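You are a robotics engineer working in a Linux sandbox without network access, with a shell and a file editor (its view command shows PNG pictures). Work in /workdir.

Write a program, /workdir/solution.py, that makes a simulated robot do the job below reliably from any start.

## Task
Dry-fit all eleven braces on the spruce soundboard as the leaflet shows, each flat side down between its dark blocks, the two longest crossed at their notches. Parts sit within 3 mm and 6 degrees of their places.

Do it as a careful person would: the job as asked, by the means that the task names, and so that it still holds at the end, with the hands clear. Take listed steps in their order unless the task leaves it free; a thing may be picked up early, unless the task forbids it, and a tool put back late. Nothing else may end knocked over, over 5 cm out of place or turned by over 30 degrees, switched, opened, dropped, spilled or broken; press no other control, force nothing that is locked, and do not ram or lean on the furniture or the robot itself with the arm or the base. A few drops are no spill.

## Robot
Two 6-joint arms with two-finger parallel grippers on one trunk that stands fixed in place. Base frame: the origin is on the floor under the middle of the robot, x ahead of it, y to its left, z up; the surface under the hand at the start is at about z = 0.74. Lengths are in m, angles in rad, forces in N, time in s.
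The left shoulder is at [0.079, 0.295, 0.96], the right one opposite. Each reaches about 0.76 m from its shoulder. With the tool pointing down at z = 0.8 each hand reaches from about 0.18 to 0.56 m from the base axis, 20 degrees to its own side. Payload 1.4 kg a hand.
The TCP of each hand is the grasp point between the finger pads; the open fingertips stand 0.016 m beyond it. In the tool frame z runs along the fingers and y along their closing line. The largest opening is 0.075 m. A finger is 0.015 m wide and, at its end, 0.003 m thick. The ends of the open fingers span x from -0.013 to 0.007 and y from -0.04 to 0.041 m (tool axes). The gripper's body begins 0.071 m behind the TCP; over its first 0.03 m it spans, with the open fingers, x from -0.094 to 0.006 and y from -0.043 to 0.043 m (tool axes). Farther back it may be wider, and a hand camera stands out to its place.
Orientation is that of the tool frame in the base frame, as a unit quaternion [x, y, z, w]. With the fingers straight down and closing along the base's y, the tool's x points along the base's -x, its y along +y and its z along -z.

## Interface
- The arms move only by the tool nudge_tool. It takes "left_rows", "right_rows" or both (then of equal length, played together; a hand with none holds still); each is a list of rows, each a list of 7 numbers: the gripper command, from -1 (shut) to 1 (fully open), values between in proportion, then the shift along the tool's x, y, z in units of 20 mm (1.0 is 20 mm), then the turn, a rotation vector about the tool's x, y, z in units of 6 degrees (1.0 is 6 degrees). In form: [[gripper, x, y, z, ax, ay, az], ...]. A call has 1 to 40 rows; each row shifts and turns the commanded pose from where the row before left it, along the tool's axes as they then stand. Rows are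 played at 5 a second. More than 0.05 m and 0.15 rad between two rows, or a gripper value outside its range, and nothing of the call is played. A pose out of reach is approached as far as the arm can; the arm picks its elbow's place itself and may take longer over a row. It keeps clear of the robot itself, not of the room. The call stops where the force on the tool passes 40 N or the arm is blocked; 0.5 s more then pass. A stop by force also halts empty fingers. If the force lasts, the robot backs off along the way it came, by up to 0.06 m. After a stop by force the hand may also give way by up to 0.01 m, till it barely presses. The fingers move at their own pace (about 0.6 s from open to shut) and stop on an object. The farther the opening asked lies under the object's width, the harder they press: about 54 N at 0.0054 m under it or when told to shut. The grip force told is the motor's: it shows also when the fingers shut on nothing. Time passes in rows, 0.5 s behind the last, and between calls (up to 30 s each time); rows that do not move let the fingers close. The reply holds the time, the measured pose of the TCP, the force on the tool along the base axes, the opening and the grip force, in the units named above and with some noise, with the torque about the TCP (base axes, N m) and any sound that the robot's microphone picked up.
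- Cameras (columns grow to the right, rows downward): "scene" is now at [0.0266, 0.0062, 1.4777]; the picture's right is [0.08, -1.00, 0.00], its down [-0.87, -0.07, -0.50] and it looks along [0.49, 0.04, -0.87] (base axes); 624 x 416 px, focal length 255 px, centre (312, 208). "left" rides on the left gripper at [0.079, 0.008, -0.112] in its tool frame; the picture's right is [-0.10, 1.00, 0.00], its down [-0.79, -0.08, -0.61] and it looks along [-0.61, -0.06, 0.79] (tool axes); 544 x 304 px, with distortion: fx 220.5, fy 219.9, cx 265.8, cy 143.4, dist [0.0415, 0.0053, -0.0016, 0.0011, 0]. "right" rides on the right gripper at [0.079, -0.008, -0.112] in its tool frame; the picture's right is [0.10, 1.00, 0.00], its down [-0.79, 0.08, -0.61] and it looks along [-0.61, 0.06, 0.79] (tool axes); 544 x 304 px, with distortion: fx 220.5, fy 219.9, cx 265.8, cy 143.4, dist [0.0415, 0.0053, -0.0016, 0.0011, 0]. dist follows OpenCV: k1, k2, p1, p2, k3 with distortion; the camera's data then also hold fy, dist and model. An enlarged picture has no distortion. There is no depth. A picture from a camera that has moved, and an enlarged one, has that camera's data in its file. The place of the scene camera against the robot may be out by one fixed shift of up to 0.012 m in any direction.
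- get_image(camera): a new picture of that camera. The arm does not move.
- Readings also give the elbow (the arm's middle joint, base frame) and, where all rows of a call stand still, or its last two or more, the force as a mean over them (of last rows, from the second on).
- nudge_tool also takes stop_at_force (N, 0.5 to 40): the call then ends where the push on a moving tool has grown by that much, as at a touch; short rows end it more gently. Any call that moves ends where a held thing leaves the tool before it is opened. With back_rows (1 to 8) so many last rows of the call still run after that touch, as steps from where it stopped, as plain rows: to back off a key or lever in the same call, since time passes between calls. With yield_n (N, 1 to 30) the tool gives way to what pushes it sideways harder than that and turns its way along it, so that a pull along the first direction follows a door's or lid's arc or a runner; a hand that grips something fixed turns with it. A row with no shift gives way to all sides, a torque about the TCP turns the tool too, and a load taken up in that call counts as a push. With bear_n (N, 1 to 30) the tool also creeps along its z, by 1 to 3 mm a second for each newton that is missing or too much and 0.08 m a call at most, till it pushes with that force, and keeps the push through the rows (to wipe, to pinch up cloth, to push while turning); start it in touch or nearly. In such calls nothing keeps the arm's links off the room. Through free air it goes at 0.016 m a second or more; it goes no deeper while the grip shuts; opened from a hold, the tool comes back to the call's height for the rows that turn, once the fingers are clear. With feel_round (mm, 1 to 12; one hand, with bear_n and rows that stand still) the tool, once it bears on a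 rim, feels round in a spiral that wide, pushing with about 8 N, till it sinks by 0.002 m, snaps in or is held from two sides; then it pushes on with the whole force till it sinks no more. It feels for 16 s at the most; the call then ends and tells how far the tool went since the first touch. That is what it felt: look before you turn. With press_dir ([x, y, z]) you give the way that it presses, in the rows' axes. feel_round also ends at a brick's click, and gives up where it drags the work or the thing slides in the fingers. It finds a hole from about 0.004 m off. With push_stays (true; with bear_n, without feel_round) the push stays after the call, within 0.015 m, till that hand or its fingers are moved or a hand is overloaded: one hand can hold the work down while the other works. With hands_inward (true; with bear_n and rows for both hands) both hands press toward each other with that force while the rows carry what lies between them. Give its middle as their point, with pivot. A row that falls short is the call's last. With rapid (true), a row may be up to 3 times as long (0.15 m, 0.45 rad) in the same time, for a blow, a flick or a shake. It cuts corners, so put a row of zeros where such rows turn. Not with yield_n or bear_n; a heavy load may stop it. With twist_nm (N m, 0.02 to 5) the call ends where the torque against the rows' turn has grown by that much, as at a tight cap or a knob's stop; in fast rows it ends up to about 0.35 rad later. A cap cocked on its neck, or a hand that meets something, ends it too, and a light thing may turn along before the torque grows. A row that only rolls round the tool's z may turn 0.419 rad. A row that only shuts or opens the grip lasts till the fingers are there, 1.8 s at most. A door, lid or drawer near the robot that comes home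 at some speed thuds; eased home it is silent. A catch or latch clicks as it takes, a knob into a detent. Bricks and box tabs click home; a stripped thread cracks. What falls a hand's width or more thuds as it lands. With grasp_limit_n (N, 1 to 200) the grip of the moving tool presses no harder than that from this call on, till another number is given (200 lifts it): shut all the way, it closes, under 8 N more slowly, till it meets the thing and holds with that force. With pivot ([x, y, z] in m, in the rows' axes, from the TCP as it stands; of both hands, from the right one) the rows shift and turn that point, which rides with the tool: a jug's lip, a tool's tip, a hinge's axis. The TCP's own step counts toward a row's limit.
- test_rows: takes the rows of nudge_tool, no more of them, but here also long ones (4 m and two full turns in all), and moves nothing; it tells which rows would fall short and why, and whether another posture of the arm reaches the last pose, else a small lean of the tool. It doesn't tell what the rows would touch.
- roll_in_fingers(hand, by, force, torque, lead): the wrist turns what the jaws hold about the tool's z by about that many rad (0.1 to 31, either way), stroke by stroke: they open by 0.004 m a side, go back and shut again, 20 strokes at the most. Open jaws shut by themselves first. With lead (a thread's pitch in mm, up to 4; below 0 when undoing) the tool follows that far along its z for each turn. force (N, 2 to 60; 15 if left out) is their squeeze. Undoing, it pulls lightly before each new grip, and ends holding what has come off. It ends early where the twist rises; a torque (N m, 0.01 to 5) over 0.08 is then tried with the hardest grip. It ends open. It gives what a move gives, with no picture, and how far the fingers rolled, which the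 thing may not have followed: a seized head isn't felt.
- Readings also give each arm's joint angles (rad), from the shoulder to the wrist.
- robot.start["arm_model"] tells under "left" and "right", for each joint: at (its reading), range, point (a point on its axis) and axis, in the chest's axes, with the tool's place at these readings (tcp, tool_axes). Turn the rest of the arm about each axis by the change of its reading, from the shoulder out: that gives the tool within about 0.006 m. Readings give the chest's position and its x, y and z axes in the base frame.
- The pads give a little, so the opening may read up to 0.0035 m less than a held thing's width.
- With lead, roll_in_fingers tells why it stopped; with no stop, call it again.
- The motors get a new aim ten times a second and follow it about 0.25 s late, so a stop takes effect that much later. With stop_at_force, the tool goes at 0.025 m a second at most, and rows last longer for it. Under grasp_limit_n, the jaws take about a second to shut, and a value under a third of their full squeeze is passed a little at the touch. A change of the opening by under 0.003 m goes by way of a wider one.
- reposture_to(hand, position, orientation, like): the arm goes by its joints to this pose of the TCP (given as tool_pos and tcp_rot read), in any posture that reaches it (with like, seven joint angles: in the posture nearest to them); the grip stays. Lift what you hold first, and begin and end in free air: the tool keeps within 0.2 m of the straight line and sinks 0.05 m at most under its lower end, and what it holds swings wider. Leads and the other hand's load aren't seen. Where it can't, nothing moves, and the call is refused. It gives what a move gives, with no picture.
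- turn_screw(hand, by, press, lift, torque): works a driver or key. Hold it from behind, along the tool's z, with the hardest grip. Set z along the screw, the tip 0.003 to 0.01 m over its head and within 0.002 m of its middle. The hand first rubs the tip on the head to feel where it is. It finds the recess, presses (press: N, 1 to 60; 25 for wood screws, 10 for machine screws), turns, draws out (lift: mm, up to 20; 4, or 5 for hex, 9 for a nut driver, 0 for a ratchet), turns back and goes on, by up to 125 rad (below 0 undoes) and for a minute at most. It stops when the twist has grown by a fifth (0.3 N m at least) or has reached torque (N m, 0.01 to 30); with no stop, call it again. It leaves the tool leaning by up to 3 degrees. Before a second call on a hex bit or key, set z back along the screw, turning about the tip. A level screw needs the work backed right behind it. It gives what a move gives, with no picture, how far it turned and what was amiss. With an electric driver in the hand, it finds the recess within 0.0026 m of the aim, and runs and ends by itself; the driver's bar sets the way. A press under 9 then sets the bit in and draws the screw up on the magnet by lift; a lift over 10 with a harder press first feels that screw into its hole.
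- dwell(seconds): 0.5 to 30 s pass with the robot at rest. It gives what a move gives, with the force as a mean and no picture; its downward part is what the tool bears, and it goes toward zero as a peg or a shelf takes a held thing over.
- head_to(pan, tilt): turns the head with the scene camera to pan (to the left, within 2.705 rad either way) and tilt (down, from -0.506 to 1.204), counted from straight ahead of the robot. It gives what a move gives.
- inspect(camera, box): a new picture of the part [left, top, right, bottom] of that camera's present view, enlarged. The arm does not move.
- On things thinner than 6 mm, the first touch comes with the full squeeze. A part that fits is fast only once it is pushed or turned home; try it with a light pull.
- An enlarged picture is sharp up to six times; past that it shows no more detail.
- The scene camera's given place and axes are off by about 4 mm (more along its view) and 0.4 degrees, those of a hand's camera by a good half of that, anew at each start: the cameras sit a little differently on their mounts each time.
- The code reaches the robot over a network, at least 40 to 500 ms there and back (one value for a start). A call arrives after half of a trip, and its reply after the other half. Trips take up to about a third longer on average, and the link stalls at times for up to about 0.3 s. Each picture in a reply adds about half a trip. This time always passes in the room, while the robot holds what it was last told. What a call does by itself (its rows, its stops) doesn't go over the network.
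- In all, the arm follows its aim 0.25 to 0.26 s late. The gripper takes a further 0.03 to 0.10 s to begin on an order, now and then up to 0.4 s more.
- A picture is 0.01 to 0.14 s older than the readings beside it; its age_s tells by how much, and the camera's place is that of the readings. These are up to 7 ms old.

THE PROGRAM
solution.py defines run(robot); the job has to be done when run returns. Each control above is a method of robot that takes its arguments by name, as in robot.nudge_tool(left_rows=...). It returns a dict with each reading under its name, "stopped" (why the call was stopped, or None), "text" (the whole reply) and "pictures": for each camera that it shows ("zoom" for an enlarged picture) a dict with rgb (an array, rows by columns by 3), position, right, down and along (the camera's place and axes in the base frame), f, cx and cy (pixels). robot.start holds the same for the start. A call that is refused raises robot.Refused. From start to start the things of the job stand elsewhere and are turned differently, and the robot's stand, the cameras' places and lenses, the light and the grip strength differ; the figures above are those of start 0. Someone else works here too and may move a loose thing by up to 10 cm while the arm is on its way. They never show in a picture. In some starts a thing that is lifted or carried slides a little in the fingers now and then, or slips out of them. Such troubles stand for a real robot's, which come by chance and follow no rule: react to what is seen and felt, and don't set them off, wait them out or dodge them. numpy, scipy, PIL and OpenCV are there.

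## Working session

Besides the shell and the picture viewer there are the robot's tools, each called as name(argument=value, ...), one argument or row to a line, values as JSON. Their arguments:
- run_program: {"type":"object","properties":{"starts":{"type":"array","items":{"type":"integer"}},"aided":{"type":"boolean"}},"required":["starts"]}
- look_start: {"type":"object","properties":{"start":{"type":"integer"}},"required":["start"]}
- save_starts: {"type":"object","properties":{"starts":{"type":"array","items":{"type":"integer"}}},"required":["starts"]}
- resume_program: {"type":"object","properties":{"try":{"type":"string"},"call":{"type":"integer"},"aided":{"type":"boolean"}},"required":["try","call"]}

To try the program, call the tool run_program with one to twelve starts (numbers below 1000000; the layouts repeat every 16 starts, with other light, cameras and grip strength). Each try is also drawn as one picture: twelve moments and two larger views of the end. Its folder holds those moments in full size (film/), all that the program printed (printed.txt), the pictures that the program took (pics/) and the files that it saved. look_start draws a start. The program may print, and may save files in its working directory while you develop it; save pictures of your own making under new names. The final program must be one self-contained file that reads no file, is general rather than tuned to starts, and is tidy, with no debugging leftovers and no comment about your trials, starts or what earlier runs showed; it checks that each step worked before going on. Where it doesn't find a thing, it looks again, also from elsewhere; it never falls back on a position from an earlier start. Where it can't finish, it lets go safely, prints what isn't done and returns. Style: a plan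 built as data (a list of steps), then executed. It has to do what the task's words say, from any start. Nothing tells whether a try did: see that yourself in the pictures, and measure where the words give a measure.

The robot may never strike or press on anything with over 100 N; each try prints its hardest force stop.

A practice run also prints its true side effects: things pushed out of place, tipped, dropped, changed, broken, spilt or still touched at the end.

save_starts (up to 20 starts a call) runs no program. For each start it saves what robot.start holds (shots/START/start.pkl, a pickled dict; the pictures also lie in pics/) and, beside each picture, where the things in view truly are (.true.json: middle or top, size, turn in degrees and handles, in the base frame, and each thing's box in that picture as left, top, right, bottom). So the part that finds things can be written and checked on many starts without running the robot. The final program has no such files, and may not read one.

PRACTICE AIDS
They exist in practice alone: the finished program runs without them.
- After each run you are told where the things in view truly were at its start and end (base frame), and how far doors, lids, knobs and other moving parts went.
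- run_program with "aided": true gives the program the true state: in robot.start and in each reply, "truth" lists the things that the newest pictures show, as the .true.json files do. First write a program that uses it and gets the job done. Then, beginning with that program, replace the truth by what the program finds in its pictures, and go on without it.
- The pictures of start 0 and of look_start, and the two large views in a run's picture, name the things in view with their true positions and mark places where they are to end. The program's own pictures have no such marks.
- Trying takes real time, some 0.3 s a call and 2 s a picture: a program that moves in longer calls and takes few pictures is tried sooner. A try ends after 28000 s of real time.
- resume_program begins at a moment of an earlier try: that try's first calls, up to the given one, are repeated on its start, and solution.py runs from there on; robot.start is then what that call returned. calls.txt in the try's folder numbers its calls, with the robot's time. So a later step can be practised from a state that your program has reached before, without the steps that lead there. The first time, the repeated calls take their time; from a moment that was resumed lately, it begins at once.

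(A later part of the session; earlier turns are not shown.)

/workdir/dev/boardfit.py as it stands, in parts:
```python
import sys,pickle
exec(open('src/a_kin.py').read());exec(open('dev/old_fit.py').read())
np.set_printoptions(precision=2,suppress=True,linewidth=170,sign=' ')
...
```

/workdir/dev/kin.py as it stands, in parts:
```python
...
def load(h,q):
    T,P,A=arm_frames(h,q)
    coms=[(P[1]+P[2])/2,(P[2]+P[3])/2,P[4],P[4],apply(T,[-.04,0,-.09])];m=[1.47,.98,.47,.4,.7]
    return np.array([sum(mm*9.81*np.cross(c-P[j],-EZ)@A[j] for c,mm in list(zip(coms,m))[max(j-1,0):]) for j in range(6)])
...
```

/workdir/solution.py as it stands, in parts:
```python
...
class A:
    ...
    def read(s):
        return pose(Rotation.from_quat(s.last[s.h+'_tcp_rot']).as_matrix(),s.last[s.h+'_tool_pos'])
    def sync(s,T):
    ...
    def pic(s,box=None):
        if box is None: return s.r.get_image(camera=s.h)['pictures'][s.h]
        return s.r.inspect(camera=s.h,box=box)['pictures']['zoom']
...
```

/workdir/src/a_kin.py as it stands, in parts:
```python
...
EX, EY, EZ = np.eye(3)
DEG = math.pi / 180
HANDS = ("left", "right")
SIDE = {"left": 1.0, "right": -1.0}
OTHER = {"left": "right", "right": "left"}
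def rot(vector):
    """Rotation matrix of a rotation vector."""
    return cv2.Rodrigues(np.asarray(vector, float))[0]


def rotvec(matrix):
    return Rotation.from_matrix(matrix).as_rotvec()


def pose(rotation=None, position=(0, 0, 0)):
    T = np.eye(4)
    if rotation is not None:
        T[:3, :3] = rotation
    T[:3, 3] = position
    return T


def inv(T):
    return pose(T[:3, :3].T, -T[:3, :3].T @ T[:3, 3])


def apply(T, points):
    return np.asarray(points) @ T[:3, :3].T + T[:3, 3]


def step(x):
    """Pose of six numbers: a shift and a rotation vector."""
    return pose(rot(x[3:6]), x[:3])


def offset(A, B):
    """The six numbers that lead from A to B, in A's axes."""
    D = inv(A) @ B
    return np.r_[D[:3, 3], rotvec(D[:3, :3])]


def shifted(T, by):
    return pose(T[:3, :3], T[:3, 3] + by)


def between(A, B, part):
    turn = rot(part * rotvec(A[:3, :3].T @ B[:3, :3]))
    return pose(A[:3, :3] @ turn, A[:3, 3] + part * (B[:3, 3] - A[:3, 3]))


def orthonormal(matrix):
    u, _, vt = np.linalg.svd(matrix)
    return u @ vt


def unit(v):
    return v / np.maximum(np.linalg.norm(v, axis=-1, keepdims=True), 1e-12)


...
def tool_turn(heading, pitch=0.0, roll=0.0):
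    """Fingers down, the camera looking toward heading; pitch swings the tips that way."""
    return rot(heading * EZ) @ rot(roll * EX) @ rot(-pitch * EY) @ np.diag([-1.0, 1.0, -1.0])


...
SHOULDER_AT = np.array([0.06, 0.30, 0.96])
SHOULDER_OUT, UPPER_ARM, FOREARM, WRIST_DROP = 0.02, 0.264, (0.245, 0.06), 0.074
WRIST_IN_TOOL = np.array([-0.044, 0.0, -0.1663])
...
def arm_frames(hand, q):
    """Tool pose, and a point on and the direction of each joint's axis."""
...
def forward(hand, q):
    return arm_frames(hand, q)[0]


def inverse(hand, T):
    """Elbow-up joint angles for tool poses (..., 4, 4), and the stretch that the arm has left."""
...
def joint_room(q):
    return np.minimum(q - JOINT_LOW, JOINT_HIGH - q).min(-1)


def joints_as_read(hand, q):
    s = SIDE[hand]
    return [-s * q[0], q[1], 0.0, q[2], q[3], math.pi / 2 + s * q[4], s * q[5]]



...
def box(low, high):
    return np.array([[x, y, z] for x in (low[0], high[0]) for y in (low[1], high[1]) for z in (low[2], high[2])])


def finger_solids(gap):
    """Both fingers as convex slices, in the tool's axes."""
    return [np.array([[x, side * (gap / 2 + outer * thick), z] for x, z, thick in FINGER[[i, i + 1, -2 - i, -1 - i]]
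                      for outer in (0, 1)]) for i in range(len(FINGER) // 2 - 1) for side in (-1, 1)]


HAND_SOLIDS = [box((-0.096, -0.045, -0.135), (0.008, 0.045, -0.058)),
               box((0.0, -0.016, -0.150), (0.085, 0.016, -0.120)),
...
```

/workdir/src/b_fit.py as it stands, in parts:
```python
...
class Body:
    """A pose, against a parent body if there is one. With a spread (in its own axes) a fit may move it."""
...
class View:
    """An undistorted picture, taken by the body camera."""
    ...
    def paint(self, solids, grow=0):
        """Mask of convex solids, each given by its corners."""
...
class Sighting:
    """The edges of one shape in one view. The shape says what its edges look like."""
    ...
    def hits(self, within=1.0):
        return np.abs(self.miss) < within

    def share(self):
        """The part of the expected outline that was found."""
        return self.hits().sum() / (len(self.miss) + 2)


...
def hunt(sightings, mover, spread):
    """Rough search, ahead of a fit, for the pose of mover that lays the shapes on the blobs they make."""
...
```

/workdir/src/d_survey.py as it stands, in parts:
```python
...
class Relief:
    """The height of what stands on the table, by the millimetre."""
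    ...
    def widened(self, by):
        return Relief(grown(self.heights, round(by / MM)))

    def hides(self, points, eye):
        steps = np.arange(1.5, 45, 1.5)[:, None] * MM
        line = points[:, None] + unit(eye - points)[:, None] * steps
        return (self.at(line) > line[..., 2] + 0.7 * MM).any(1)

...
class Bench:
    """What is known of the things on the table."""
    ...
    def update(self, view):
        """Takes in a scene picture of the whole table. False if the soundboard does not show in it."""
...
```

View /workdir/dev/a.png

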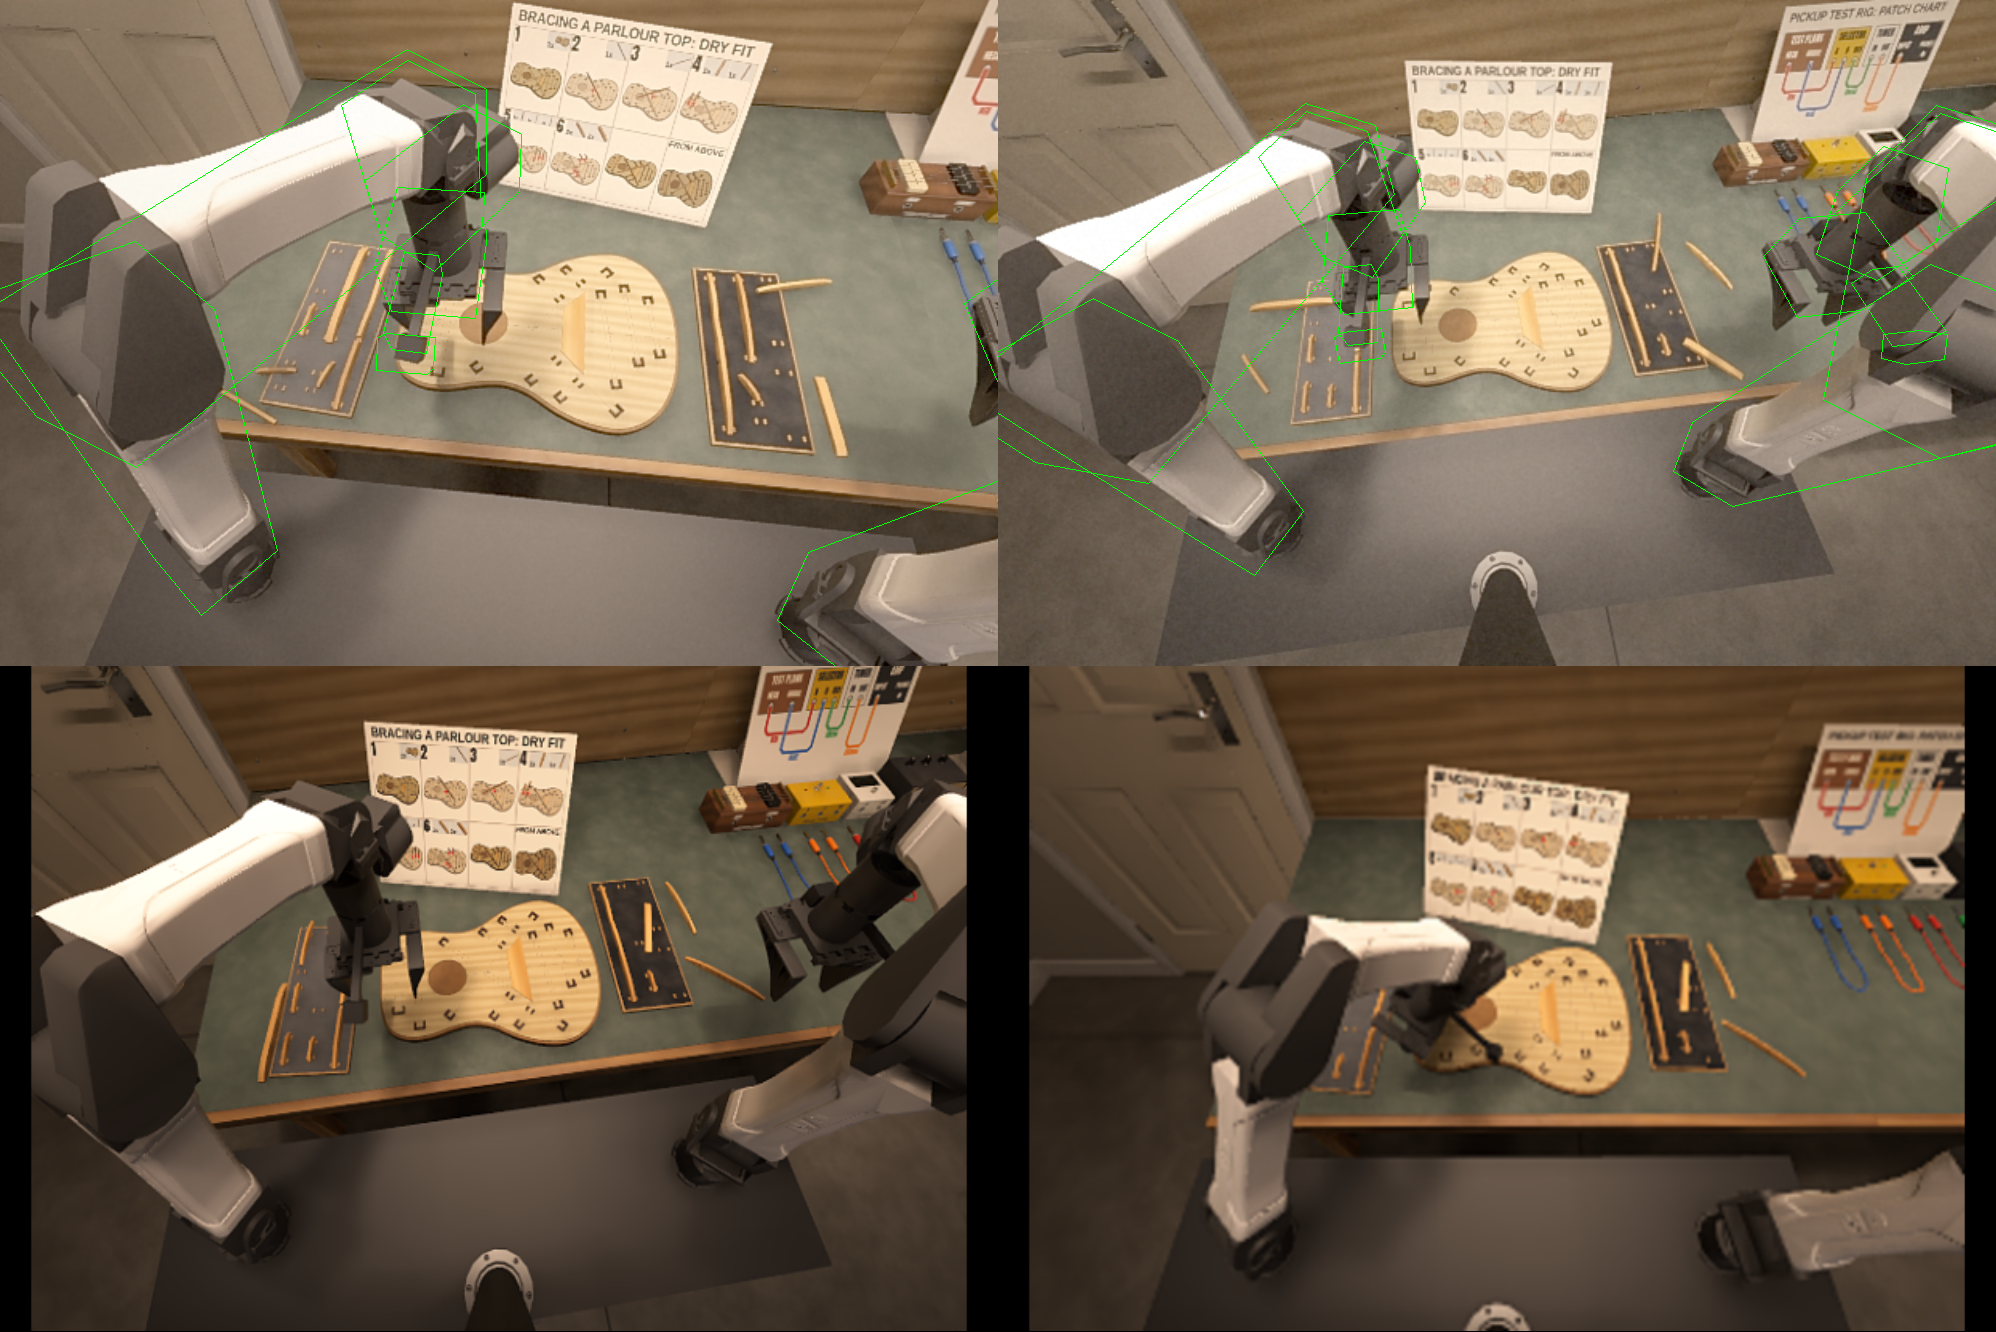

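```bash
cd /workdir && python3 - <<'E'
s=open('src/a_kin.py').read()
a=s.index('HAND_SOLIDS =')
s=s[:a]+'''PALM = box((-0.096, -0.047, -0.135), (0.008, 0.047, -0.062))
HAND_CAMERA = apply(pose(rot(-0.66 * EY), (0.09, 0, -0.126)), box((-0.014, -0.022, -0.013), (0.014, 0.022, 0.013)))
CAMERA_STALK = np.vstack([box((0, -0.016, -0.12), (0.008, 0.016, -0.085)), HAND_CAMERA[:4]])
WRIST = box((-0.079, -0.035, -0.2), (-0.009, 0.035, -0.135))
HAND_SOLIDS = [PALM, HAND_CAMERA, CAMERA_STALK, WRIST]


def limb_solids(hand, q):
    """Upper arm, elbow, forearm and the wrist's motors as boxes in the base frame."""
    _, joints, axes = arm_frames(hand, q)
    knee = joints[2] + rot(axes[1] * (q[1] + q[2] - math.pi / 2)) @ EZ * FOREARM[1]
    chain, half, solids = [joints[1], joints[2], knee, joints[3], joints[4], joints[4] + 0.06 * axes[4]], 0.037, []
    for a, b in zip(chain, chain[1:]):
        along = unit(b - a)
        frame = pose(np.column_stack([along, axes[1], np.cross(along, axes[1])]), a)
        solids.append(apply(frame, box((-half, -half, -half), (np.linalg.norm(b - a) + half, half, half))))
    return solids


def filled(solids, count=3):
    """Points on and in convex solids: along the lines between their corners."""
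    points = [np.linspace(a, b, count) for solid in solids for i, a in enumerate(solid) for b in solid[:i]]
    return np.unique(np.round(np.vstack(points), 4), axis=0)


def gravity_torques(T, joints, axes):
    """What the arm's own weight asks of each joint, roughly, in N m."""
    centres = np.array([(joints[1] + joints[2]) / 2, (joints[2] + joints[3]) / 2, joints[4], joints[4],
                        apply(T, (-0.04, 0, -0.09))])
    weights = 9.81 * np.array([1.47, 0.98, 0.47, 0.4, 0.7])
    carried = np.arange(5) >= np.arange(6)[:, None] - 1
    levers = ((centres - joints[:, None]) * (weights * carried)[..., None]).sum(1)
    return (np.cross(levers, -EZ) * axes).sum(1)
'''
s=s.replace('''def apply(T, points):
    return np.asarray(points) @ T[:3, :3].T + T[:3, 3]
''','''def apply(T, points):
    return np.asarray(points) @ T[:3, :3].T + T[:3, 3]


def apply_each(poses, points):
    return points @ poses[:, :3, :3].transpose(0, 2, 1) + poses[:, None, :3, 3]
''')
open('src/a_kin.py','w').write(s)
E
cat > src/e_arm.py <<'E'


# ---------------------------------------------------------------- the arms

class Setback(Exception):
    """A step did not go as planned; the job goes on from a fresh look at the table."""


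def camera_pose(picture):
    return pose(orthonormal(np.column_stack([picture["right"], picture["down"], picture["along"]])),
                picture["position"])


class ArmModel:
    """Where a hand truly is for given readings, learnt from its camera's views of the soundboard.

    Its numbers, six to a row: the shoulder's pose error; for each joint its offset, its sag under load,
    its lag behind the command and its play under load; and the camera's pose error on its mount.
    """
    USUAL = np.array([[0, 0, 0, 0, -14, 0], [0, 0, 0, 0, 0, 0], [0, 0.8, 0, 4.7, 9, 0],
                      [-4, -0.7, 0, -0.5, -1.4, -0.9], [0, 0, 0, 1.5, 0, 3], [0, 0, 0, 0, 0, 0]]).ravel() * 1e-3
    SPREAD = np.array([[10, 10, 8, 6, 8, 10], [10, 10, 10, 30, 30, 50], [0.1, 0.6, 1, 2, 3, 5],
                       [1.5, 1, 1, 1, 1, 1], [0.1, 0.1, 0.1, 2, 2, 2], [2.5, 2.5, 3, 5, 4, 4]]).ravel() * 1e-3
    SCATTER = np.array([0.4, 0.4, 0.4, 1.5, 1.5, 1.5]) * 1e-3

    def __init__(self, hand, mount):
        self.hand, self.told_mount = hand, mount
        self.shoulder = pose(None, SHOULDER_AT * [1, SIDE[hand], 1])
        self.samples = []
        self.adopt(self.USUAL)
        self.covariance = np.diag(self.SPREAD ** 2)

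    def adopt(self, numbers):
        self.numbers = numbers
        self.base = self.shoulder @ step(numbers[:6]) @ inv(self.shoulder)
        self.per_joint = numbers[6:30].reshape(4, 6)
        self.mount = self.told_mount @ step(numbers[30:])

    def causes(self, q, lead):
        torques = gravity_torques(*arm_frames(self.hand, q))
        return np.array([np.ones(6), torques, np.tanh(lead / 0.004), np.tanh(torques / 0.03)])

    def true_joints(self, q, lead=np.zeros(6)):
        return q + (self.per_joint * self.causes(q, lead)).sum(0)

    def tool(self, q, lead=np.zeros(6)):
        return self.base @ forward(self.hand, self.true_joints(q, lead))

    def joints_for(self, T):
        """The joint readings at which the tool truly has the pose T."""
        q = wanted = inverse(self.hand, inv(self.base) @ T)[0]
        for _ in range(2):
            q = q + wanted - self.true_joints(q)
        return q

    def strain(self, poses):
        """For true tool poses: 0 where the arm is at ease, more near its limits, infinite beyond them."""
        q, stretch = inverse(self.hand, inv(self.base) @ poses)
        room = joint_room(q - self.per_joint[0])
        strain = np.clip(1 - room / 0.3, 0, 1) ** 2 + np.clip(1 - stretch / 0.025, 0, 1) ** 2
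        folded = q[..., 2] > 2.6
        return np.where((room > 0.07) & (stretch > 3 * MM) & ~folded, strain, np.inf)

    def camera(self, q, lead):
        """The camera's pose, and how it changes (in its own axes) with each of the model's numbers."""
        T, joints, axes = arm_frames(self.hand, self.true_joints(q, lead))
        C = T @ self.mount

        def twists(points, directions):
            return np.hstack([np.cross(directions, C[:3, 3] - points) @ C[:3, :3], directions @ C[:3, :3]]).T

        shifts = np.vstack([C[:3, :3].T, np.zeros((3, 3))])
        columns = [shifts, twists(self.shoulder[:3, 3], np.eye(3))]
        columns += [twists(joints, axes) * cause for cause in self.causes(q, lead)] + [np.eye(6)]
        return self.base @ C, np.hstack(columns)

    def doubt(self, q, lead):
        """The spread of the camera's predicted pose."""
        J = self.camera(q, lead)[1]
        return np.sqrt(np.diag(J @ self.covariance @ J.T) + self.SCATTER ** 2)

    def learn(self, q, lead, seen, covariance):
        self.samples.append((q, lead, seen, np.linalg.inv(covariance + np.diag(self.SCATTER ** 2))))
        for _ in range(3):
            H, g = np.diag(self.SPREAD ** -2), (self.USUAL - self.numbers) / self.SPREAD ** 2
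            for q, lead, seen, weight in self.samples:
                C, J = self.camera(q, lead)
                miss = offset(C, seen)
                weight = weight / math.sqrt(1 + (miss @ weight @ miss / 30))
                H, g = H + J.T @ weight @ J, g + J.T @ weight @ miss
            self.covariance = np.linalg.inv(H)
            self.adopt(self.numbers + self.covariance @ g)


class Arm:
    """One arm, moved by true poses of its tool."""
    ROW_UNITS = np.array([0.02] * 3 + [6 * DEG] * 3)
    SHAKE = np.array([0.6, 1.3, -1.3, 1.0, 0.8, 0.8])  # How a tremor that frees the joints is shared among them.
    WIDEST = 0.075
    CRUISE_Z = 0.80

    def __init__(self, robot, hand, readings):
        self.robot, self.hand, self.readings = robot, hand, readings
        self.model = ArmModel(hand, inv(self.as_read()) @ camera_pose(robot.start["pictures"][hand]))
        self.command = self.as_read()
        self.opening = self.WIDEST
        self.drift = np.eye(4)  # What the latest look adds to the model.
        self.load = self.hold = None  # The brace in the fingers, and its pose in the tool's axes.
        self.parking = pose(tool_turn(SIDE[hand] * 1.4), (0.1, SIDE[hand] * 0.58, 0.9))

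    def sense(self, name):
        return self.readings[f"{self.hand}_{name}"]

    def as_read(self):
        return pose(Rotation.from_quat(self.sense("tcp_rot")).as_matrix(), self.sense("tool_pos"))

    def state(self):
        """The joint readings, and how far the command is ahead of them."""
        q = inverse(self.hand, self.as_read())[0]
        return q, inverse(self.hand, self.command)[0] - q

    @property
    def T(self):
        return self.drift @ self.model.tool(*self.state())

    @property
    def aim(self):
        return self.drift @ self.model.tool(inverse(self.hand, self.command)[0])

    def joints_for(self, T):
        return self.model.joints_for(inv(self.drift) @ T)

    def solids(self):
        hand = [apply(self.T, solid) for solid in HAND_SOLIDS + finger_solids(self.sense("finger_gap"))]
        limbs = limb_solids(self.hand, self.model.true_joints(*self.state()))
        return hand + [apply(self.model.base, solid) for solid in limbs]

    def bulk(self):
        """Points all over the hand and its load, in the tool's axes."""
        points = [filled(HAND_SOLIDS), *finger_solids(self.opening)]
        if self.load is not None:
            points.append(apply(self.hold, np.vstack([self.load.shape.corners, self.load.shape.middles])))
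        return np.vstack(points)

    def lifted(self, T, to=CRUISE_Z):
        """The pose T, raised till nothing of hand or load is lower than to."""
        return shifted(T, max(to - apply(T, self.bulk())[:, 2].min(), 0) * EZ)

    def anchor(self):
        """Makes the pose that the robot holds as its command the one that is reckoned with here."""
        q = inverse(self.hand, self.command)[0]
        self.readings.update(self.robot.reposture_to(
            hand=self.hand, position=self.command[:3, 3].tolist(),
            orientation=Rotation.from_matrix(self.command[:3, :3]).as_quat().tolist(),
            like=[float(angle) for angle in joints_as_read(self.hand, q)]))

    def play(self, joint_rows, **options):
        """Plays one row for each set of joint angles."""
        for first in range(0, len(joint_rows), 40):
            rows = []
            for q in joint_rows[first:first + 40]:
                row = np.round(offset(self.command, forward(self.hand, q)) / self.ROW_UNITS, 2)
                self.command = self.command @ step(row * self.ROW_UNITS)
                rows.append([round(2 * self.opening / self.WIDEST - 1, 2), *row.tolist()])
            self.readings.update(self.robot.nudge_tool(**{self.hand + "_rows": rows}, **options))
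            if self.readings["stopped"]:
                self.command = self.as_read()
                raise Setback(f"the {self.hand} arm was stopped: {self.readings['stopped']}")

    def set_opening(self, opening, **options):
        self.opening = float(opening)
        self.play([inverse(self.hand, self.command)[0]] * 3, **options)

    def line(self, start, goal, pace):
        """Poses along the straight way, pace (m) apart."""
        change = offset(start, goal)
        count = int(max(np.linalg.norm(change[:3]) / pace, np.linalg.norm(change[3:]) / (4 * pace))) + 1
        return [between(start, goal, (i + 1) / count) for i in range(count)]

    def follow(self, poses, tremor=0.0, **options):
        """Goes through poses. A tremor (rad) keeps the joints from sticking, so that they follow closely."""
        swings = tremor * (-1.0) ** np.arange(len(poses))
        self.play([self.joints_for(T) + swing * self.SHAKE for T, swing in zip(poses, swings)], **options)

    def glide(self, goal, pace=0.015):
        self.follow(self.line(self.aim, goal, pace))

    def creep(self, goal, pace=MM):
        """Goes straight and slowly, under a slight tremor that dies away at the end."""
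        poses = self.line(self.aim, goal, pace)
        self.follow(poses + [goal] * 8, np.r_[np.full(len(poses) + 4, 0.013), 0.01, 0.007, 0.004, 0])

    def settle(self, goal):
        """Comes to rest on a pose in free air, under a tremor that dies away."""
        poses = self.line(self.aim, goal, 0.01)
        self.follow(poses + [goal] * 16, np.r_[np.zeros(len(poses)), np.linspace(0.028, 0.006, 15), 0])

    def swing(self, start, goal, tuck):
        """Poses of a level swing about the shoulder from start to goal, drawn in by tuck (m) on the way."""
        q0, q1 = (inverse(self.hand, T)[0] for T in (start, goal))
        headings = [q[0] + q[5] for q in (q0, q1)]
        tilts = [pose(rot(-heading * EZ) @ T[:3, :3]) for heading, T in zip(headings, (start, goal))]
        bulk = self.bulk()
        lows = [apply(T, bulk)[:, 2].min() for T in (start, goal)]
        poses = []
        for part in np.linspace(0, 1, int(np.abs(q1 - q0) @ [10, 8, 8, 3, 3, 6] + 80 * tuck) + 2):
            q = q0 + part * (q1 - q0)
            R = rot((q[0] + q[5]) * EZ) @ between(*tilts, part)[:3, :3]
            inward = -tuck * min(1.0, 2 * math.sin(math.pi * part)) * rot(q[0] * EZ) @ EX
            T = pose(R, apply(forward(self.hand, q), WRIST_IN_TOOL) + inward - R @ WRIST_IN_TOOL)
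            poses.append(shifted(T, (np.interp(part, (0, 1), lows) - apply(T, bulk)[:, 2].min()) * EZ))
        return poses

    def travel(self, goal, ground):
        """Goes up, across and down to a pose, clear of what stands on the table."""
        start, end = self.lifted(self.aim), self.lifted(goal)
        bulk = self.bulk()

        def hindrance(poses):
            points = apply_each(np.array(poses), bulk)
            q, stretch = inverse(self.hand, inv(self.model.base) @ np.array(poses))
            beyond = (stretch < MM) | (joint_room(q - self.model.per_joint[0]) < 0.02)
            return (beyond | (points[..., 2] < ground.at(points) + 0.01).any(1))[1:-1].sum()

        for tuck in (0, 0.02, 0.05, 0.09, 0.14):
            across = self.swing(start, end, tuck)
            if not hindrance(across):
                stops = [self.aim] + across + [goal]
                paces = [0.01] + [0.03] * (len(across) - 1) + [0.012]
                self.follow([T for a, b, pace in zip(stops, stops[1:], paces) for T in self.line(a, b, pace)])
                return
        raise Setback(f"no clear way for the {self.hand} arm")


# ---------------------------------------------------------------- the cameras

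class Eyes:
    """Takes pictures and marks in them what the robot itself hides."""
    TABLE = box((0.17, -0.76, TABLE_Z), (0.9, 0.76, TABLE_Z))

    def __init__(self, robot, arms, bench):
        self.robot, self.arms, self.bench = robot, arms, bench
        self.wide = None

    def turn_head(self, pan, tilt):
        self.robot.head_to(pan=pan, tilt=tilt)
        self.wide = self.robot.get_image(camera="scene")["pictures"]["scene"]

    def stitched(self, points, f):
        """A scene picture with the focal length f that covers the points, put together from enlarged parts."""
        X = apply(inv(camera_pose(self.wide)), points)
        centre, size = np.array([self.wide["cx"], self.wide["cy"]]), np.array(self.wide["rgb"].shape[1::-1])
        zoom, overlap = f / self.wide["f"], 8
        pixels, whole = np.clip(self.wide["f"] * X[:, :2] / X[:, 2:] + centre, 0, size) * zoom, np.floor(size * zoom)
        low, high = pixels.min(0), pixels.max(0)
        counts = np.maximum(np.ceil((high - low) / size - 0.2), 1).astype(int)
        span = np.minimum(counts * (size - overlap) + overlap, whole).astype(int)
        origin = np.round(np.clip((low + high - span) / 2, 0, whole - span))
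        rgb, centre = np.zeros((span[1], span[0], 3), np.uint8), centre * zoom - origin
        for x in np.round(np.linspace(0, span[0] - size[0], counts[0])):
            for y in np.round(np.linspace(0, span[1] - size[1], counts[1])):
                corner = origin + [x, y]
                part = self.robot.inspect(camera="scene", box=(np.r_[corner, corner + size] / zoom).tolist())
                part = part["pictures"]["zoom"]
                scale = f / part["f"]
                shift = centre - 0.5 - scale * (np.array([part["cx"], part["cy"]]) - 0.5)
                cv2.warpAffine(part["rgb"], np.column_stack([scale * np.eye(2), shift]), tuple(span.tolist()), rgb,
                               cv2.INTER_LINEAR, cv2.BORDER_TRANSPARENT)
        return dict(part, rgb=rgb, f=f, cx=centre[0], cy=centre[1])

    def scene(self, points=TABLE, f=1200.0):
        picture = self.stitched(points, f)
        told = Body(camera_pose(picture))
        if self.bench.scene_error is None:
            view = View(picture, Body(np.eye(4), [4 * MM, 4 * MM, 8 * MM, 0.007, 0.007, 0.007], told))
        else:
            view = View(picture, Body(self.bench.scene_error, parent=told))
        view.hidden = view.paint([solid for arm in self.arms.values() for solid in arm.solids()], 3)
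        return view

    def hand(self, arm, camera):
        """A view from an arm's own camera, for which the body camera stands."""
        height, width = self.robot.start["pictures"][arm.hand]["rgb"].shape[:2]
        view = View(self.robot.inspect(camera=arm.hand, box=[0, 0, width, height])["pictures"]["zoom"], camera)
        tool = camera.T @ inv(arm.model.mount)
        own = [apply(tool, solid) for solid in finger_solids(arm.sense("finger_gap")) + [PALM]]
        view.hidden = view.paint(own + self.arms[OTHER[arm.hand]].solids(), 3)
        return view
E
cat > dev/x1.py <<'E'
import pickle,time
np.set_printoptions(precision=1,suppress=True,linewidth=170,sign=' ')
def tour(arm,bench,count=12):
    random=np.random.default_rng(0);poses=[];blocks=apply(bench.soundboard,BLOCKS.middles);bulk=arm.bulk();g=bench.ground.widened(.02)
    for _ in range(4000):
        at=apply(bench.soundboard,random.uniform([-.2,-.25,0],[.15,.25,0]));out=at-arm.model.shoulder[:3,3]
        T=pose(tool_turn(math.atan2(out[1],out[0])+random.uniform(-1.8,1.8),random.uniform(-.3,.7),random.uniform(-.3,.3)),at)
        T=shifted(T,(random.uniform(.81,.86)-apply(T,bulk)[:,2].min())*EZ)
        X=apply(inv(T@arm.model.mount),blocks);seen=(np.abs(X[:,0])<1.1*X[:,2])&(np.abs(X[:,1])<.6*X[:,2])&(X[:,2]<.35)
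        P=apply(T,bulk)
        if arm.model.strain(T)<.2 and seen.sum()>=24 and (P[:,2]>g.at(P)+.02).all(): poses.append(T)
    poses=poses[:200];Js=[arm.model.camera(inverse(arm.hand,T)[0],np.zeros(6))[1]/ArmModel.SCATTER[:,None] for T in poses];C=arm.model.covariance;out=[]
    for _ in range(count):
        i=int(np.argmax([np.linalg.slogdet(np.eye(6)+J@C@J.T)[1] for J in Js]));J=Js.pop(i);out.append(poses.pop(i));C=np.linalg.inv(np.linalg.inv(C)+J.T@J)
    return sorted(out,key=lambda T:inverse(arm.hand,T)[0][5])
def run(robot):
    rd=dict(robot.start);arms={h:Arm(robot,h,rd) for h in HANDS};bench=Bench();eyes=Eyes(robot,arms,bench);flat=Relief(np.full(Relief.GRID.shape,TABLE_Z,'f4'))
    for a in arms.values(): a.anchor();a.travel(a.parking,flat)
    eyes.turn_head(0,1.);bench.update(eyes.scene());out={}
    for h,a in arms.items():
        log=[]
        for i,T in enumerate(tour(a,bench)):
            a.travel(shifted(T,.02*(i<3)*EZ),bench.ground)
            if i%2: a.settle(a.aim)
            q,lead=a.state();d=a.model.doubt(q,lead);cam=Body(a.T@a.model.mount,[.03]*3+[.15]*3);v=eyes.hand(a,cam);S=Sighting(v,BLOCKS,Body(bench.soundboard))
            hunt([S],cam,1.3*d+[.001]*3*2);fit([S],[5,3,2,2]);log.append('%d/%.2f'%(len(S.miss),S.share()))
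            if S.share()>.7: a.model.learn(q,lead,cam.T,cam.covariance)
        print(h,*log)
        print(np.std([offset(a.model.camera(q,l)[0],s) for q,l,s,w in a.model.samples],0)*1e3)
        res=[];rng=np.random.default_rng(1)
        for k in range(10):
            while 1:
                at=apply(bench.soundboard,rng.uniform([-.15,-.2,.05],[.1,.2,.05]));T=pose(tool_turn(rng.uniform(-2.5,2.5),rng.choice([0,.3,.6])),at);P=apply(T,a.bulk())
                if a.model.strain(T)<.9 and a.model.strain(shifted(T,.02*EZ))<1 and (P[:,2]>bench.ground.at(P)+.02).all(): break
            H=shifted(T,.009*EZ);a.travel(H,bench.ground);row=[]
            for what,G in(('settle',H),('settle',H),('creep',T)):
                getattr(a,what)(G);cam=Body(a.T@a.model.mount,[.002]*3+[.005]*3);v=eyes.hand(a,cam);S=Sighting(v,BLOCKS,Body(bench.soundboard));fit([S],[5,3,2,2])
                row.append((G,a.T,cam.T@inv(a.model.mount),a.state(),S.hits().sum(),a.sense('mean force') if h+'_mean force' in rd else None))
            res.append(row)
        out[h]=(a.model.numbers,a.model.covariance,a.model.samples,res,a.model.told_mount)
        a.travel(a.parking,bench.ground)
    pickle.dump(out,open('x1.pkl','wb'));print(rd['time'])
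    robot.head_to(pan=0,tilt=-.4)
E
cat src/*.py dev/x1.py > solution.py && python3 -c "import solution" && rm -rf runs/00[2-7]*/pics runs/00[89]*/pics
```

```text
(no output)
```

run_program(
  starts=[0,3,9],
  aided=true,
)

```text
start 0: the program ran to its end; ended at 627 s after 219 calls; force stops 0; side effects: none; picture: runs/010_start0/film.png
truly, at the start (base frame, m): long cross brace middle [0.404, 0.364, 0.758], turned -5.0 degrees; thick shoulder bar middle [0.46, 0.407, 0.758], turned -5.0 degrees; short finger brace middle [0.294, 0.422, 0.756], turned -5.0 degrees; short tone bar middle [0.357, 0.528, 0.752], turned 84.0 degrees; long finger brace middle [0.403, 0.461, 0.756], turned -5.0 degrees; long finger brace middle [0.301, 0.47, 0.756], turned -5.0 degrees; short cross brace middle [0.387, -0.232, 0.758], turned -163.0 degrees; long tone bar middle [0.425, -0.423, 0.747], turned 152.0 degrees; short finger brace middle [0.295, -0.287, 0.756], turned 0.0 degrees; medium tone bar middle [0.59, -0.282, 0.753], turned 120.0 degrees; flat neck graft middle [0.312, -0.335, 0.754], turned 0.0 degrees; spruce soundboard middle [0.405, 0.05, 0.752], turned -90.0 degrees; grey brace board middle [0.408, 0.412, 0.747], turned -95.0 degrees; black brace board middle [0.4, -0.287, 0.747], turned -90.0 degrees; bracing leaflet middle [0.697, 0.024, 0.873], turned -91.0 degrees
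truly, at the end (base frame, m): long cross brace middle [0.404, 0.364, 0.758], turned -5.0 degrees; thick shoulder bar middle [0.46, 0.407, 0.758], turned -5.0 degrees; short finger brace middle [0.294, 0.422, 0.756], turned -5.0 degrees; short tone bar middle [0.357, 0.528, 0.752], turned 84.0 degrees; long finger brace middle [0.403, 0.461, 0.756], turned -5.0 degrees; long finger brace middle [0.301, 0.47, 0.756], turned -5.0 degrees; short cross brace middle [0.387, -0.232, 0.758], turned -163.0 degrees; medium tone bar middle [0.59, -0.282, 0.753], turned 120.0 degrees; grey brace board middle [0.408, 0.412, 0.747], turned -95.0 degrees
left 360/0.97 843/0.93 444/0.98 365/0.98 382/0.99 394/0.99 354/0.99 438/0.97 479/0.99 437/0.98 687/0.96 513/1.00
[ 0.4  1.1  0.7  2.9  2.4  1.5]
right 339/0.99 571/0.98 438/0.96 755/0.97 543/0.99 760/0.98 392/0.99 641/0.97 761/0.94 526/0.98 877/0.95 821/0.98
[ 0.3  0.4  0.5  0.8  1.7  1.4]
624.3

start 3: the program ran to its end; ended at 561 s after 219 calls; force stops 0; side effects: none; picture: runs/010_start3/film.png
truly, at the start (base frame, m): long cross brace middle [0.546, 0.32, 0.758], turned 1.0 degrees; thick shoulder bar middle [0.664, 0.508, 0.748], turned -168.0 degrees; short finger brace middle [0.453, 0.358, 0.756], turned -118.0 degrees; short tone bar middle [0.406, 0.569, 0.746], turned -135.0 degrees; long finger brace middle [0.534, 0.416, 0.756], turned 1.0 degrees; long finger brace middle [0.432, 0.414, 0.756], turned 1.0 degrees; short cross brace middle [0.55, -0.239, 0.758], turned 0.0 degrees; long tone bar middle [0.55, -0.192, 0.747], turned 0.0 degrees; short finger brace middle [0.445, -0.287, 0.756], turned 0.0 degrees; medium tone bar middle [0.601, -0.432, 0.747], turned 42.0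 degrees; flat neck graft middle [0.45, -0.428, 0.744], turned 80.0 degrees; grey brace board middle [0.545, 0.368, 0.747], turned -89.0 degrees; black brace board middle [0.55, -0.287, 0.747], turned -90.0 degrees
truly, at the end (base frame, m): long cross brace middle [0.546, 0.32, 0.758], turned 1.0 degrees; thick shoulder bar middle [0.664, 0.508, 0.748], turned -168.0 degrees; short finger brace middle [0.453, 0.358, 0.756], turned -118.0 degrees; short tone bar middle [0.406, 0.569, 0.746], turned -135.0 degrees; long finger brace middle [0.534, 0.416, 0.756], turned 1.0 degrees; long finger brace middle [0.432, 0.414, 0.756], turned 1.0 degrees; short cross brace middle [0.55, -0.239, 0.758], turned 0.0 degrees; long tone bar middle [0.55, -0.192, 0.747], turned 0.0 degrees; short finger brace middle [0.445, -0.287, 0.756], turned 0.0 degrees; medium tone bar middle [0.601, -0.432, 0.747], turned 42.0 degrees; flat neck graft middle [0.45, -0.428, 0.744], turned 80.0 degrees
left 423/0.97 407/1.00 418/0.99 229/0.99 713/0.96 394/0.96 361/0.98 395/0.99 509/0.99 309/0.98 812/0.97 429/0.99
[ 1.   0.7  0.8  1.8  2.7  1.6]
right 407/0.99 731/0.98 524/0.99 383/0.98 447/0.98 482/0.99 864/0.97 604/0.99 876/0.97 282/0.99 403/0.98 855/0.97
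[ 0.3  0.3  0.5  1.4  2.   1.4]
558.8

start 9: the program ran to its end; ended at 659 s after 220 calls; force stops 0; side effects: none; picture: runs/010_start9/film.png
truly, at the start (base frame, m): long cross brace middle [0.4, 0.239, 0.758], turned 0.0 degrees; thick shoulder bar middle [0.499, 0.382, 0.757], turned -94.0 degrees; short finger brace middle [0.285, 0.287, 0.756], turned 0.0 degrees; short tone bar middle [0.353, 0.444, 0.746], turned -144.0 degrees; long finger brace middle [0.39, 0.335, 0.756], turned 0.0 degrees; long finger brace middle [0.288, 0.335, 0.756], turned 0.0 degrees; short cross brace middle [0.417, -0.319, 0.758], turned 1.0 degrees; long tone bar middle [0.57, -0.432, 0.757], turned 159.0 degrees; short finger brace middle [0.312, -0.368, 0.756], turned 1.0 degrees; medium tone bar middle [0.496, -0.532, 0.747], turned -158.0 degrees; flat neck graft middle [0.272, -0.454, 0.753], turned 48.0 degrees; grey brace board middle [0.4, 0.287, 0.747], turned -90.0 degrees; spruce soundboard middle [0.405, -0.05, 0.752], turned -90.0 degrees; black brace board middle [0.417, -0.367, 0.747], turned -89.0 degrees
truly, at the end (base frame, m): long cross brace middle [0.4, 0.239, 0.758], turned 0.0 degrees; thick shoulder bar middle [0.499, 0.382, 0.757], turned -94.0 degrees; short finger brace middle [0.285, 0.287, 0.756], turned 0.0 degrees; short tone bar middle [0.353, 0.444, 0.746], turned -144.0 degrees; long finger brace middle [0.39, 0.335, 0.756], turned 0.0 degrees; long finger brace middle [0.288, 0.335, 0.756], turned 0.0 degrees; short cross brace middle [0.417, -0.319, 0.758], turned 1.0 degrees; long tone bar middle [0.57, -0.432, 0.757], turned 159.0 degrees; medium tone bar middle [0.496, -0.532, 0.747], turned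 -158.0 degrees; flat neck graft middle [0.272, -0.454, 0.753], turned 48.0 degrees; black brace board middle [0.417, -0.367, 0.747], turned -89.0 degrees
left 755/0.96 182/0.98 632/0.98 445/0.99 410/0.97 755/0.98 259/0.98 477/0.98 459/0.99 686/0.37 508/0.99 338/0.99
[ 0.7  0.9  0.4  2.3  2.   2.6]
right 805/0.98 502/0.98 296/0.92 426/0.99 402/0.99 369/0.98 491/0.96 349/0.98 592/0.97 550/0.97 844/0.97 572/0.99
[ 0.3  0.4  0.3  1.5  1.5  1.4]
657.0
```

```bash
cd /workdir; cat > dev/t7.py <<'E'
exec(open('dev/lib.py').read())
np.set_printoptions(precision=1)
A=[]
for f in sorted(glob.glob('runs/%s*/x1.pkl'%sys.argv[1])):
    for h,(n,C,S,res,M) in pickle.load(open(f,'rb')).items():
        m=ArmModel(h,M);m.adopt(n);print(f[5:16],h,n[:12]*1e3,n[13:17]*1e3,n[30:]*1e3)
        E=[]
        for row in res:
            e=[]
            for G,T,V,st,hits,F in row:
                R=rot(st[0][0]*EZ);d=lambda a,b:np.r_[(a[:3,3]-b[:3,3])@R,rotvec(a[:3,:3]@b[:3,:3].T)@R]*1e3
                e.append(np.r_[d(T,G),d(V,T),st[1]*1e3])
            E.append(e)
        E=np.array(E);A.append(E)
        print('   vis-model',E[...,6:12].reshape(-1,6).std(0),'change',(E[:,2,6:12]-E[:,1,6:12]).std(0))
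        if f.endswith('t0/x1.pkl') and h=='left': print(np.array([np.r_[offset(m.camera(q,l)[0],s)*1e3,q,l*1e3,m.causes(q,l)[1][3:]*10] for q,l,s,w in S]))
A=np.vstack(A)
for k in range(3): print(k,A[:,k].mean(0),'\n ',A[:,k].std(0))
E
python3 dev/t7.py 010; sed -n 5,12p runs/010_start0/calls.txt | cut -c1-150
```

```text
010_start0/ left [  4.   -5.    0.2   1.6 -19.4  -1.2  -1.2  13.7   2.7  -8.   14.6  56.5] [ 0.4 -0.3  5.4 10.2] [-1.6  1.9  4.1  0.2  0.6  0.7]
   vis-model [ 0.5  0.7  0.3  1.7  1.3  1.9] change [ 0.3  0.9  0.2  1.5  1.6  2.4]
[[ -0.5   1.3  -0.7   3.4  -1.    0.8  -0.4   0.2   2.1   1.1  -0.4  -1.8  -7.9   6.7   2.5  10.1  -9.8  -0.2  -3.9   1.9  -0. ]
 [ -0.1  -0.2  -1.   -0.1   3.6  -0.7  -0.    0.3   2.    1.   -0.6  -1.8   1.7  -4.8   0.5  -4.    0.2   4.9  -3.1   2.6  -0. ]
 [  0.2  -0.2  -0.4   1.    0.1  -2.   -0.5   0.9   0.9   1.1   0.1  -1.4  -2.5  13.8  -9.    8.9  10.    4.    4.4  -1.    0.1]
 [  0.7   1.7  -0.1   4.4  -4.7   3.3  -1.2  -0.1   2.4   0.6   0.2  -1.2  -2.3   2.5  -4.9   0.8  -0.4   2.3   3.3  -1.4   0.1]
 [ -0.2  -0.3   1.5  -2.   -1.   -1.2  -0.2   0.5   1.8   0.4  -0.3  -1.1   1.4  14.4  -7.9 -18.8  -7.1  11.9   7.4   1.2   0.1]
 [ -0.    0.5  -0.4   1.4  -0.6  -0.2  -1.1   0.2   2.2   0.2  -0.1  -0.1   0.1  -0.5  -3.2  -1.2   1.3   0.5   9.1   0.5  -0. ]
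 [ -0.   -0.5   0.3  -0.1   0.1  -1.8  -0.1   0.1   2.4   0.8  -0.    0.3   6.1  -6.   11.5  12.1  -8.5   7.8  -2.2   0.3  -0. ]
 [  0.1  -0.2   0.3   2.6  -0.8  -1.   -0.5  -0.    2.4   0.4   0.3   0.9   1.4   4.7  -5.3   0.1  -0.2   2.3   5.   -1.1  -0. ]
 [ -0.6   2.1   0.9   6.5   3.4  -0.6  -0.5   1.    0.8   1.2  -0.2   0.9  -5.3   9.3   2.2   4.7 -11.2   4.    2.7   1.1  -0.1]
 [ -0.4   0.2   0.5  -0.2   1.7   1.5  -1.1   0.9   1.1   1.3   0.1   1.1  -2.2   1.5  -6.3   2.8   1.3   1.8  -2.5  -0.4   0. ]
 [  0.8   0.3   0.1   0.9  -3.4   0.3  -1.   -0.    2.4   0.7   0.6   1.4   1.7 -12.8  12.3 -11.1  12.1   6.2   0.7  -2.6   0. ]
 [  0.3  -2.   -0.1  -5.   -2.2   0.9  -0.8   0.8   1.2   1.   -0.3   1.5  -1.8  -0.3  -2.9  -1.4   1.5  -0.5   3.4   1.7  -0.1]]
010_start0/ right [  9.9  -5.4  -1.8  -2.3 -15.3   0.5   0.5  -0.1   3.7  15.1  10.7  72.9] [  0.8   0.3   5.   10. ] [ 1.9 -0.7 -3.1 -5.1  2.2  0.4]
   vis-model [ 0.3  0.6  0.2  1.2  1.7  1.5] change [ 0.2  0.9  0.3  0.7  1.   1.6]
010_start3/ left [ -9.7   3.1  -0.8  -1.6  -8.6  -0.5  -0.5   1.1 -13.7 -50.8   1.3  -8.3] [ 0.9 -0.8  5.9  9.6] [-1.   2.  -1.  -0.2  0.1  0.6]
   vis-model [ 0.8  0.9  0.4  2.   2.1  2. ] change [ 0.2  1.1  0.3  1.2  1.1  1.7]
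010_start3/ right [ 19.2   1.2  -5.3  -9.  -12.9 -12.7 -12.7  -4.1  -4.7  64.   56.8  14.4] [  0.9   0.5   4.7  11. ] [ 0.6 -0.9 -2.9 -3.1 -3.9 -3.3]
   vis-model [ 0.5  0.8  0.4  1.3  1.5  2.2] change [ 0.3  0.7  0.2  1.4  1.7  2.2]
010_start9/ left [  9.5  -2.3  -1.2   2.6 -20.7  -2.2  -2.2   8.    0.9   4.9  -5.1 -19.5] [ 0.8  0.1  5.4  8.6] [ 1.7  2.2 -5.2 -3.1  1.3  0.4]
   vis-model [ 0.4  0.6  0.3  1.1  1.5  1.9] change [ 0.3  0.9  0.2  1.3  1.6  1.8]
010_start9/ right [ 16.5  -2.8  -2.9  -2.  -12.1  -2.9  -2.9  -0.7   2.4  47.5   0.3 -15.4] [ 0.8  0.2  5.   9.2] [-2.3 -1.   3.5 -5.6 -0.1  1. ]
   vis-model [ 0.5  0.6  0.3  1.   1.6  1.9] change [ 0.4  0.7  0.3  0.9  2.1  2.3]
0 [ -0.9  -4.   -1.2  11.5  -4.1 -14.2   0.    0.1  -0.1  -0.3   0.4   0.1  13.2   6.7 -20.4  18.1 -10.2   3.2] 
  [  1.3  10.    3.5  26.3  20.7  31.6   0.5   0.9   0.4   1.8   1.7   2.2  30.1  24.1  42.6  41.3  23.8   8.5]
1 [ -0.8  -4.1  -0.9  11.2  -5.2 -14.6   0.    0.2  -0.1  -0.3   0.7   0.1  13.3   7.6 -20.9  18.8  -9.9   3.3] 
  [  1.2  10.1   3.4  26.4  21.2  31.3   0.5   0.7   0.4   1.6   1.8   2.3  30.5  25.5  44.1  41.5  24.    7.8]
2 [  0.1  -4.    1.3  11.5 -10.2 -13.8  -0.    0.2  -0.2  -0.2   0.9   0.1  13.   11.5 -19.4  18.4 -10.2   3.1] 
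  [  1.5   9.8   4.2  26.5  22.   31.6   0.5   0.7   0.3   1.6   1.8   1.6  30.   24.5  41.4  42.2  23.9   8.7]
5 16.1 s head_to
6 16.4 s get_image
7 16.8 s inspect
8 17.1 s inspect
9 17.5 s inspect
10 17.9 s inspect
11 18.2 s inspect
12 18.6 s inspect
```

```bash
cd /workdir && cat > dev/t8.py <<'E'
exec(open('dev/lib.py').read())
np.set_printoptions(precision=1)
for f in sorted(glob.glob('runs/%s*/x1.pkl'%sys.argv[1])):
    for h,(n,C,S,res,M) in pickle.load(open(f,'rb')).items():
        print(f[5:16],h,[int(np.abs(s[1]).max()*1e3) for s in S],[int(np.abs(r[1][3][1]).max()*1e3) for r in res])
        if max(np.abs(r[1][3][1]).max() for r in res)>.03:
            for r in res: q,l=r[1][3];print('   ',np.round(q*100),np.round(offset(forward(h,q+l),forward(h,q))*1e3))
E
python3 dev/t8.py 010; ls -la --time-style=full-iso runs/010_start*/x1.pkl | cut -c30-; grep -v -E "inspect|nudge_tool$" runs/010_start9/calls.txt | head
```

```text
010_start0/ left [10, 4, 13, 4, 18, 3, 12, 5, 11, 6, 12, 2] [6, 5, 6, 2, 3, 4, 3, 2, 5, 3]
010_start0/ right [11, 6, 11, 5, 27, 4, 90, 167, 110, 95, 104, 154] [85, 96, 159, 123, 105, 110, 100, 125, 104, 215]
    [  96.   62.  165.   74.  -56. -159.] [-22.  -3.  10. -15.  36. 113.]
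    [ 54.  51. 187.  70.   7. -61.] [ -9. -13.   5. -86.  -3.  81.]
    [  77.  101.   98.   56.   40.   46.] [  9. -31. -24.  35. -79.  71.]
    [  37.   23.  236.   34.   66.  122.] [ 14.  -5.  -1.  62. -89.  53.]
    [ 61.  34. 223. -10.   7.  -9.] [  1. -22.   0.  -6. -56. 103.]
    [  31.   82.  136.   92.    8. -139.] [-25.  -6.   4. -50.  70.  85.]
    [  38.   52.  189.   69.    8. -114.] [-15. -10.   9. -63.  52.  88.]
    [ 88.  88. 116.  76. -10. -60.] [-19. -27.  -4. -48. -29.  99.]
    [  71.   79.  137.   83.  -54. -151.] [-23.  -8.  13.  -7.  51. 106.]
    [  71.  104.   86.   86.   11.    5.] [  1. -35. -12. -27. -70.  94.]
010_start3/ left [13, 3, 15, 3, 47, 3, 10, 19, 16, 6, 19, 7] [5, 2, 4, 5, 4, 11, 2, 20, 2, 2]
010_start3/ right [16, 2, 17, 3, 14, 9, 20, 5, 18, 3, 11, 6] [4, 3, 8, 2, 4, 4, 4, 8, 4, 3]
010_start9/ left [16, 4, 17, 2, 17, 3, 18, 6, 19, 16, 2] [4, 5, 2, 5, 4, 3, 1, 2, 4, 4]
010_start9/ right [10, 4, 16, 6, 10, 2, 13, 3, 14, 4, 11, 4] [6, 1, 4, 1, 2, 5, 6, 3, 3, 2]
3 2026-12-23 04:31:36.448474000 +0000 runs/010_start0/x1.pkl
3 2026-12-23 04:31:09.335878908 +0000 runs/010_start3/x1.pkl
3 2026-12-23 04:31:51.805510752 +0000 runs/010_start9/x1.pkl
1 0.9 s reposture_to
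3 8.8 s reposture_to
5 14.4 s head_to
6 14.8 s get_image
220 659.2 s head_to
```

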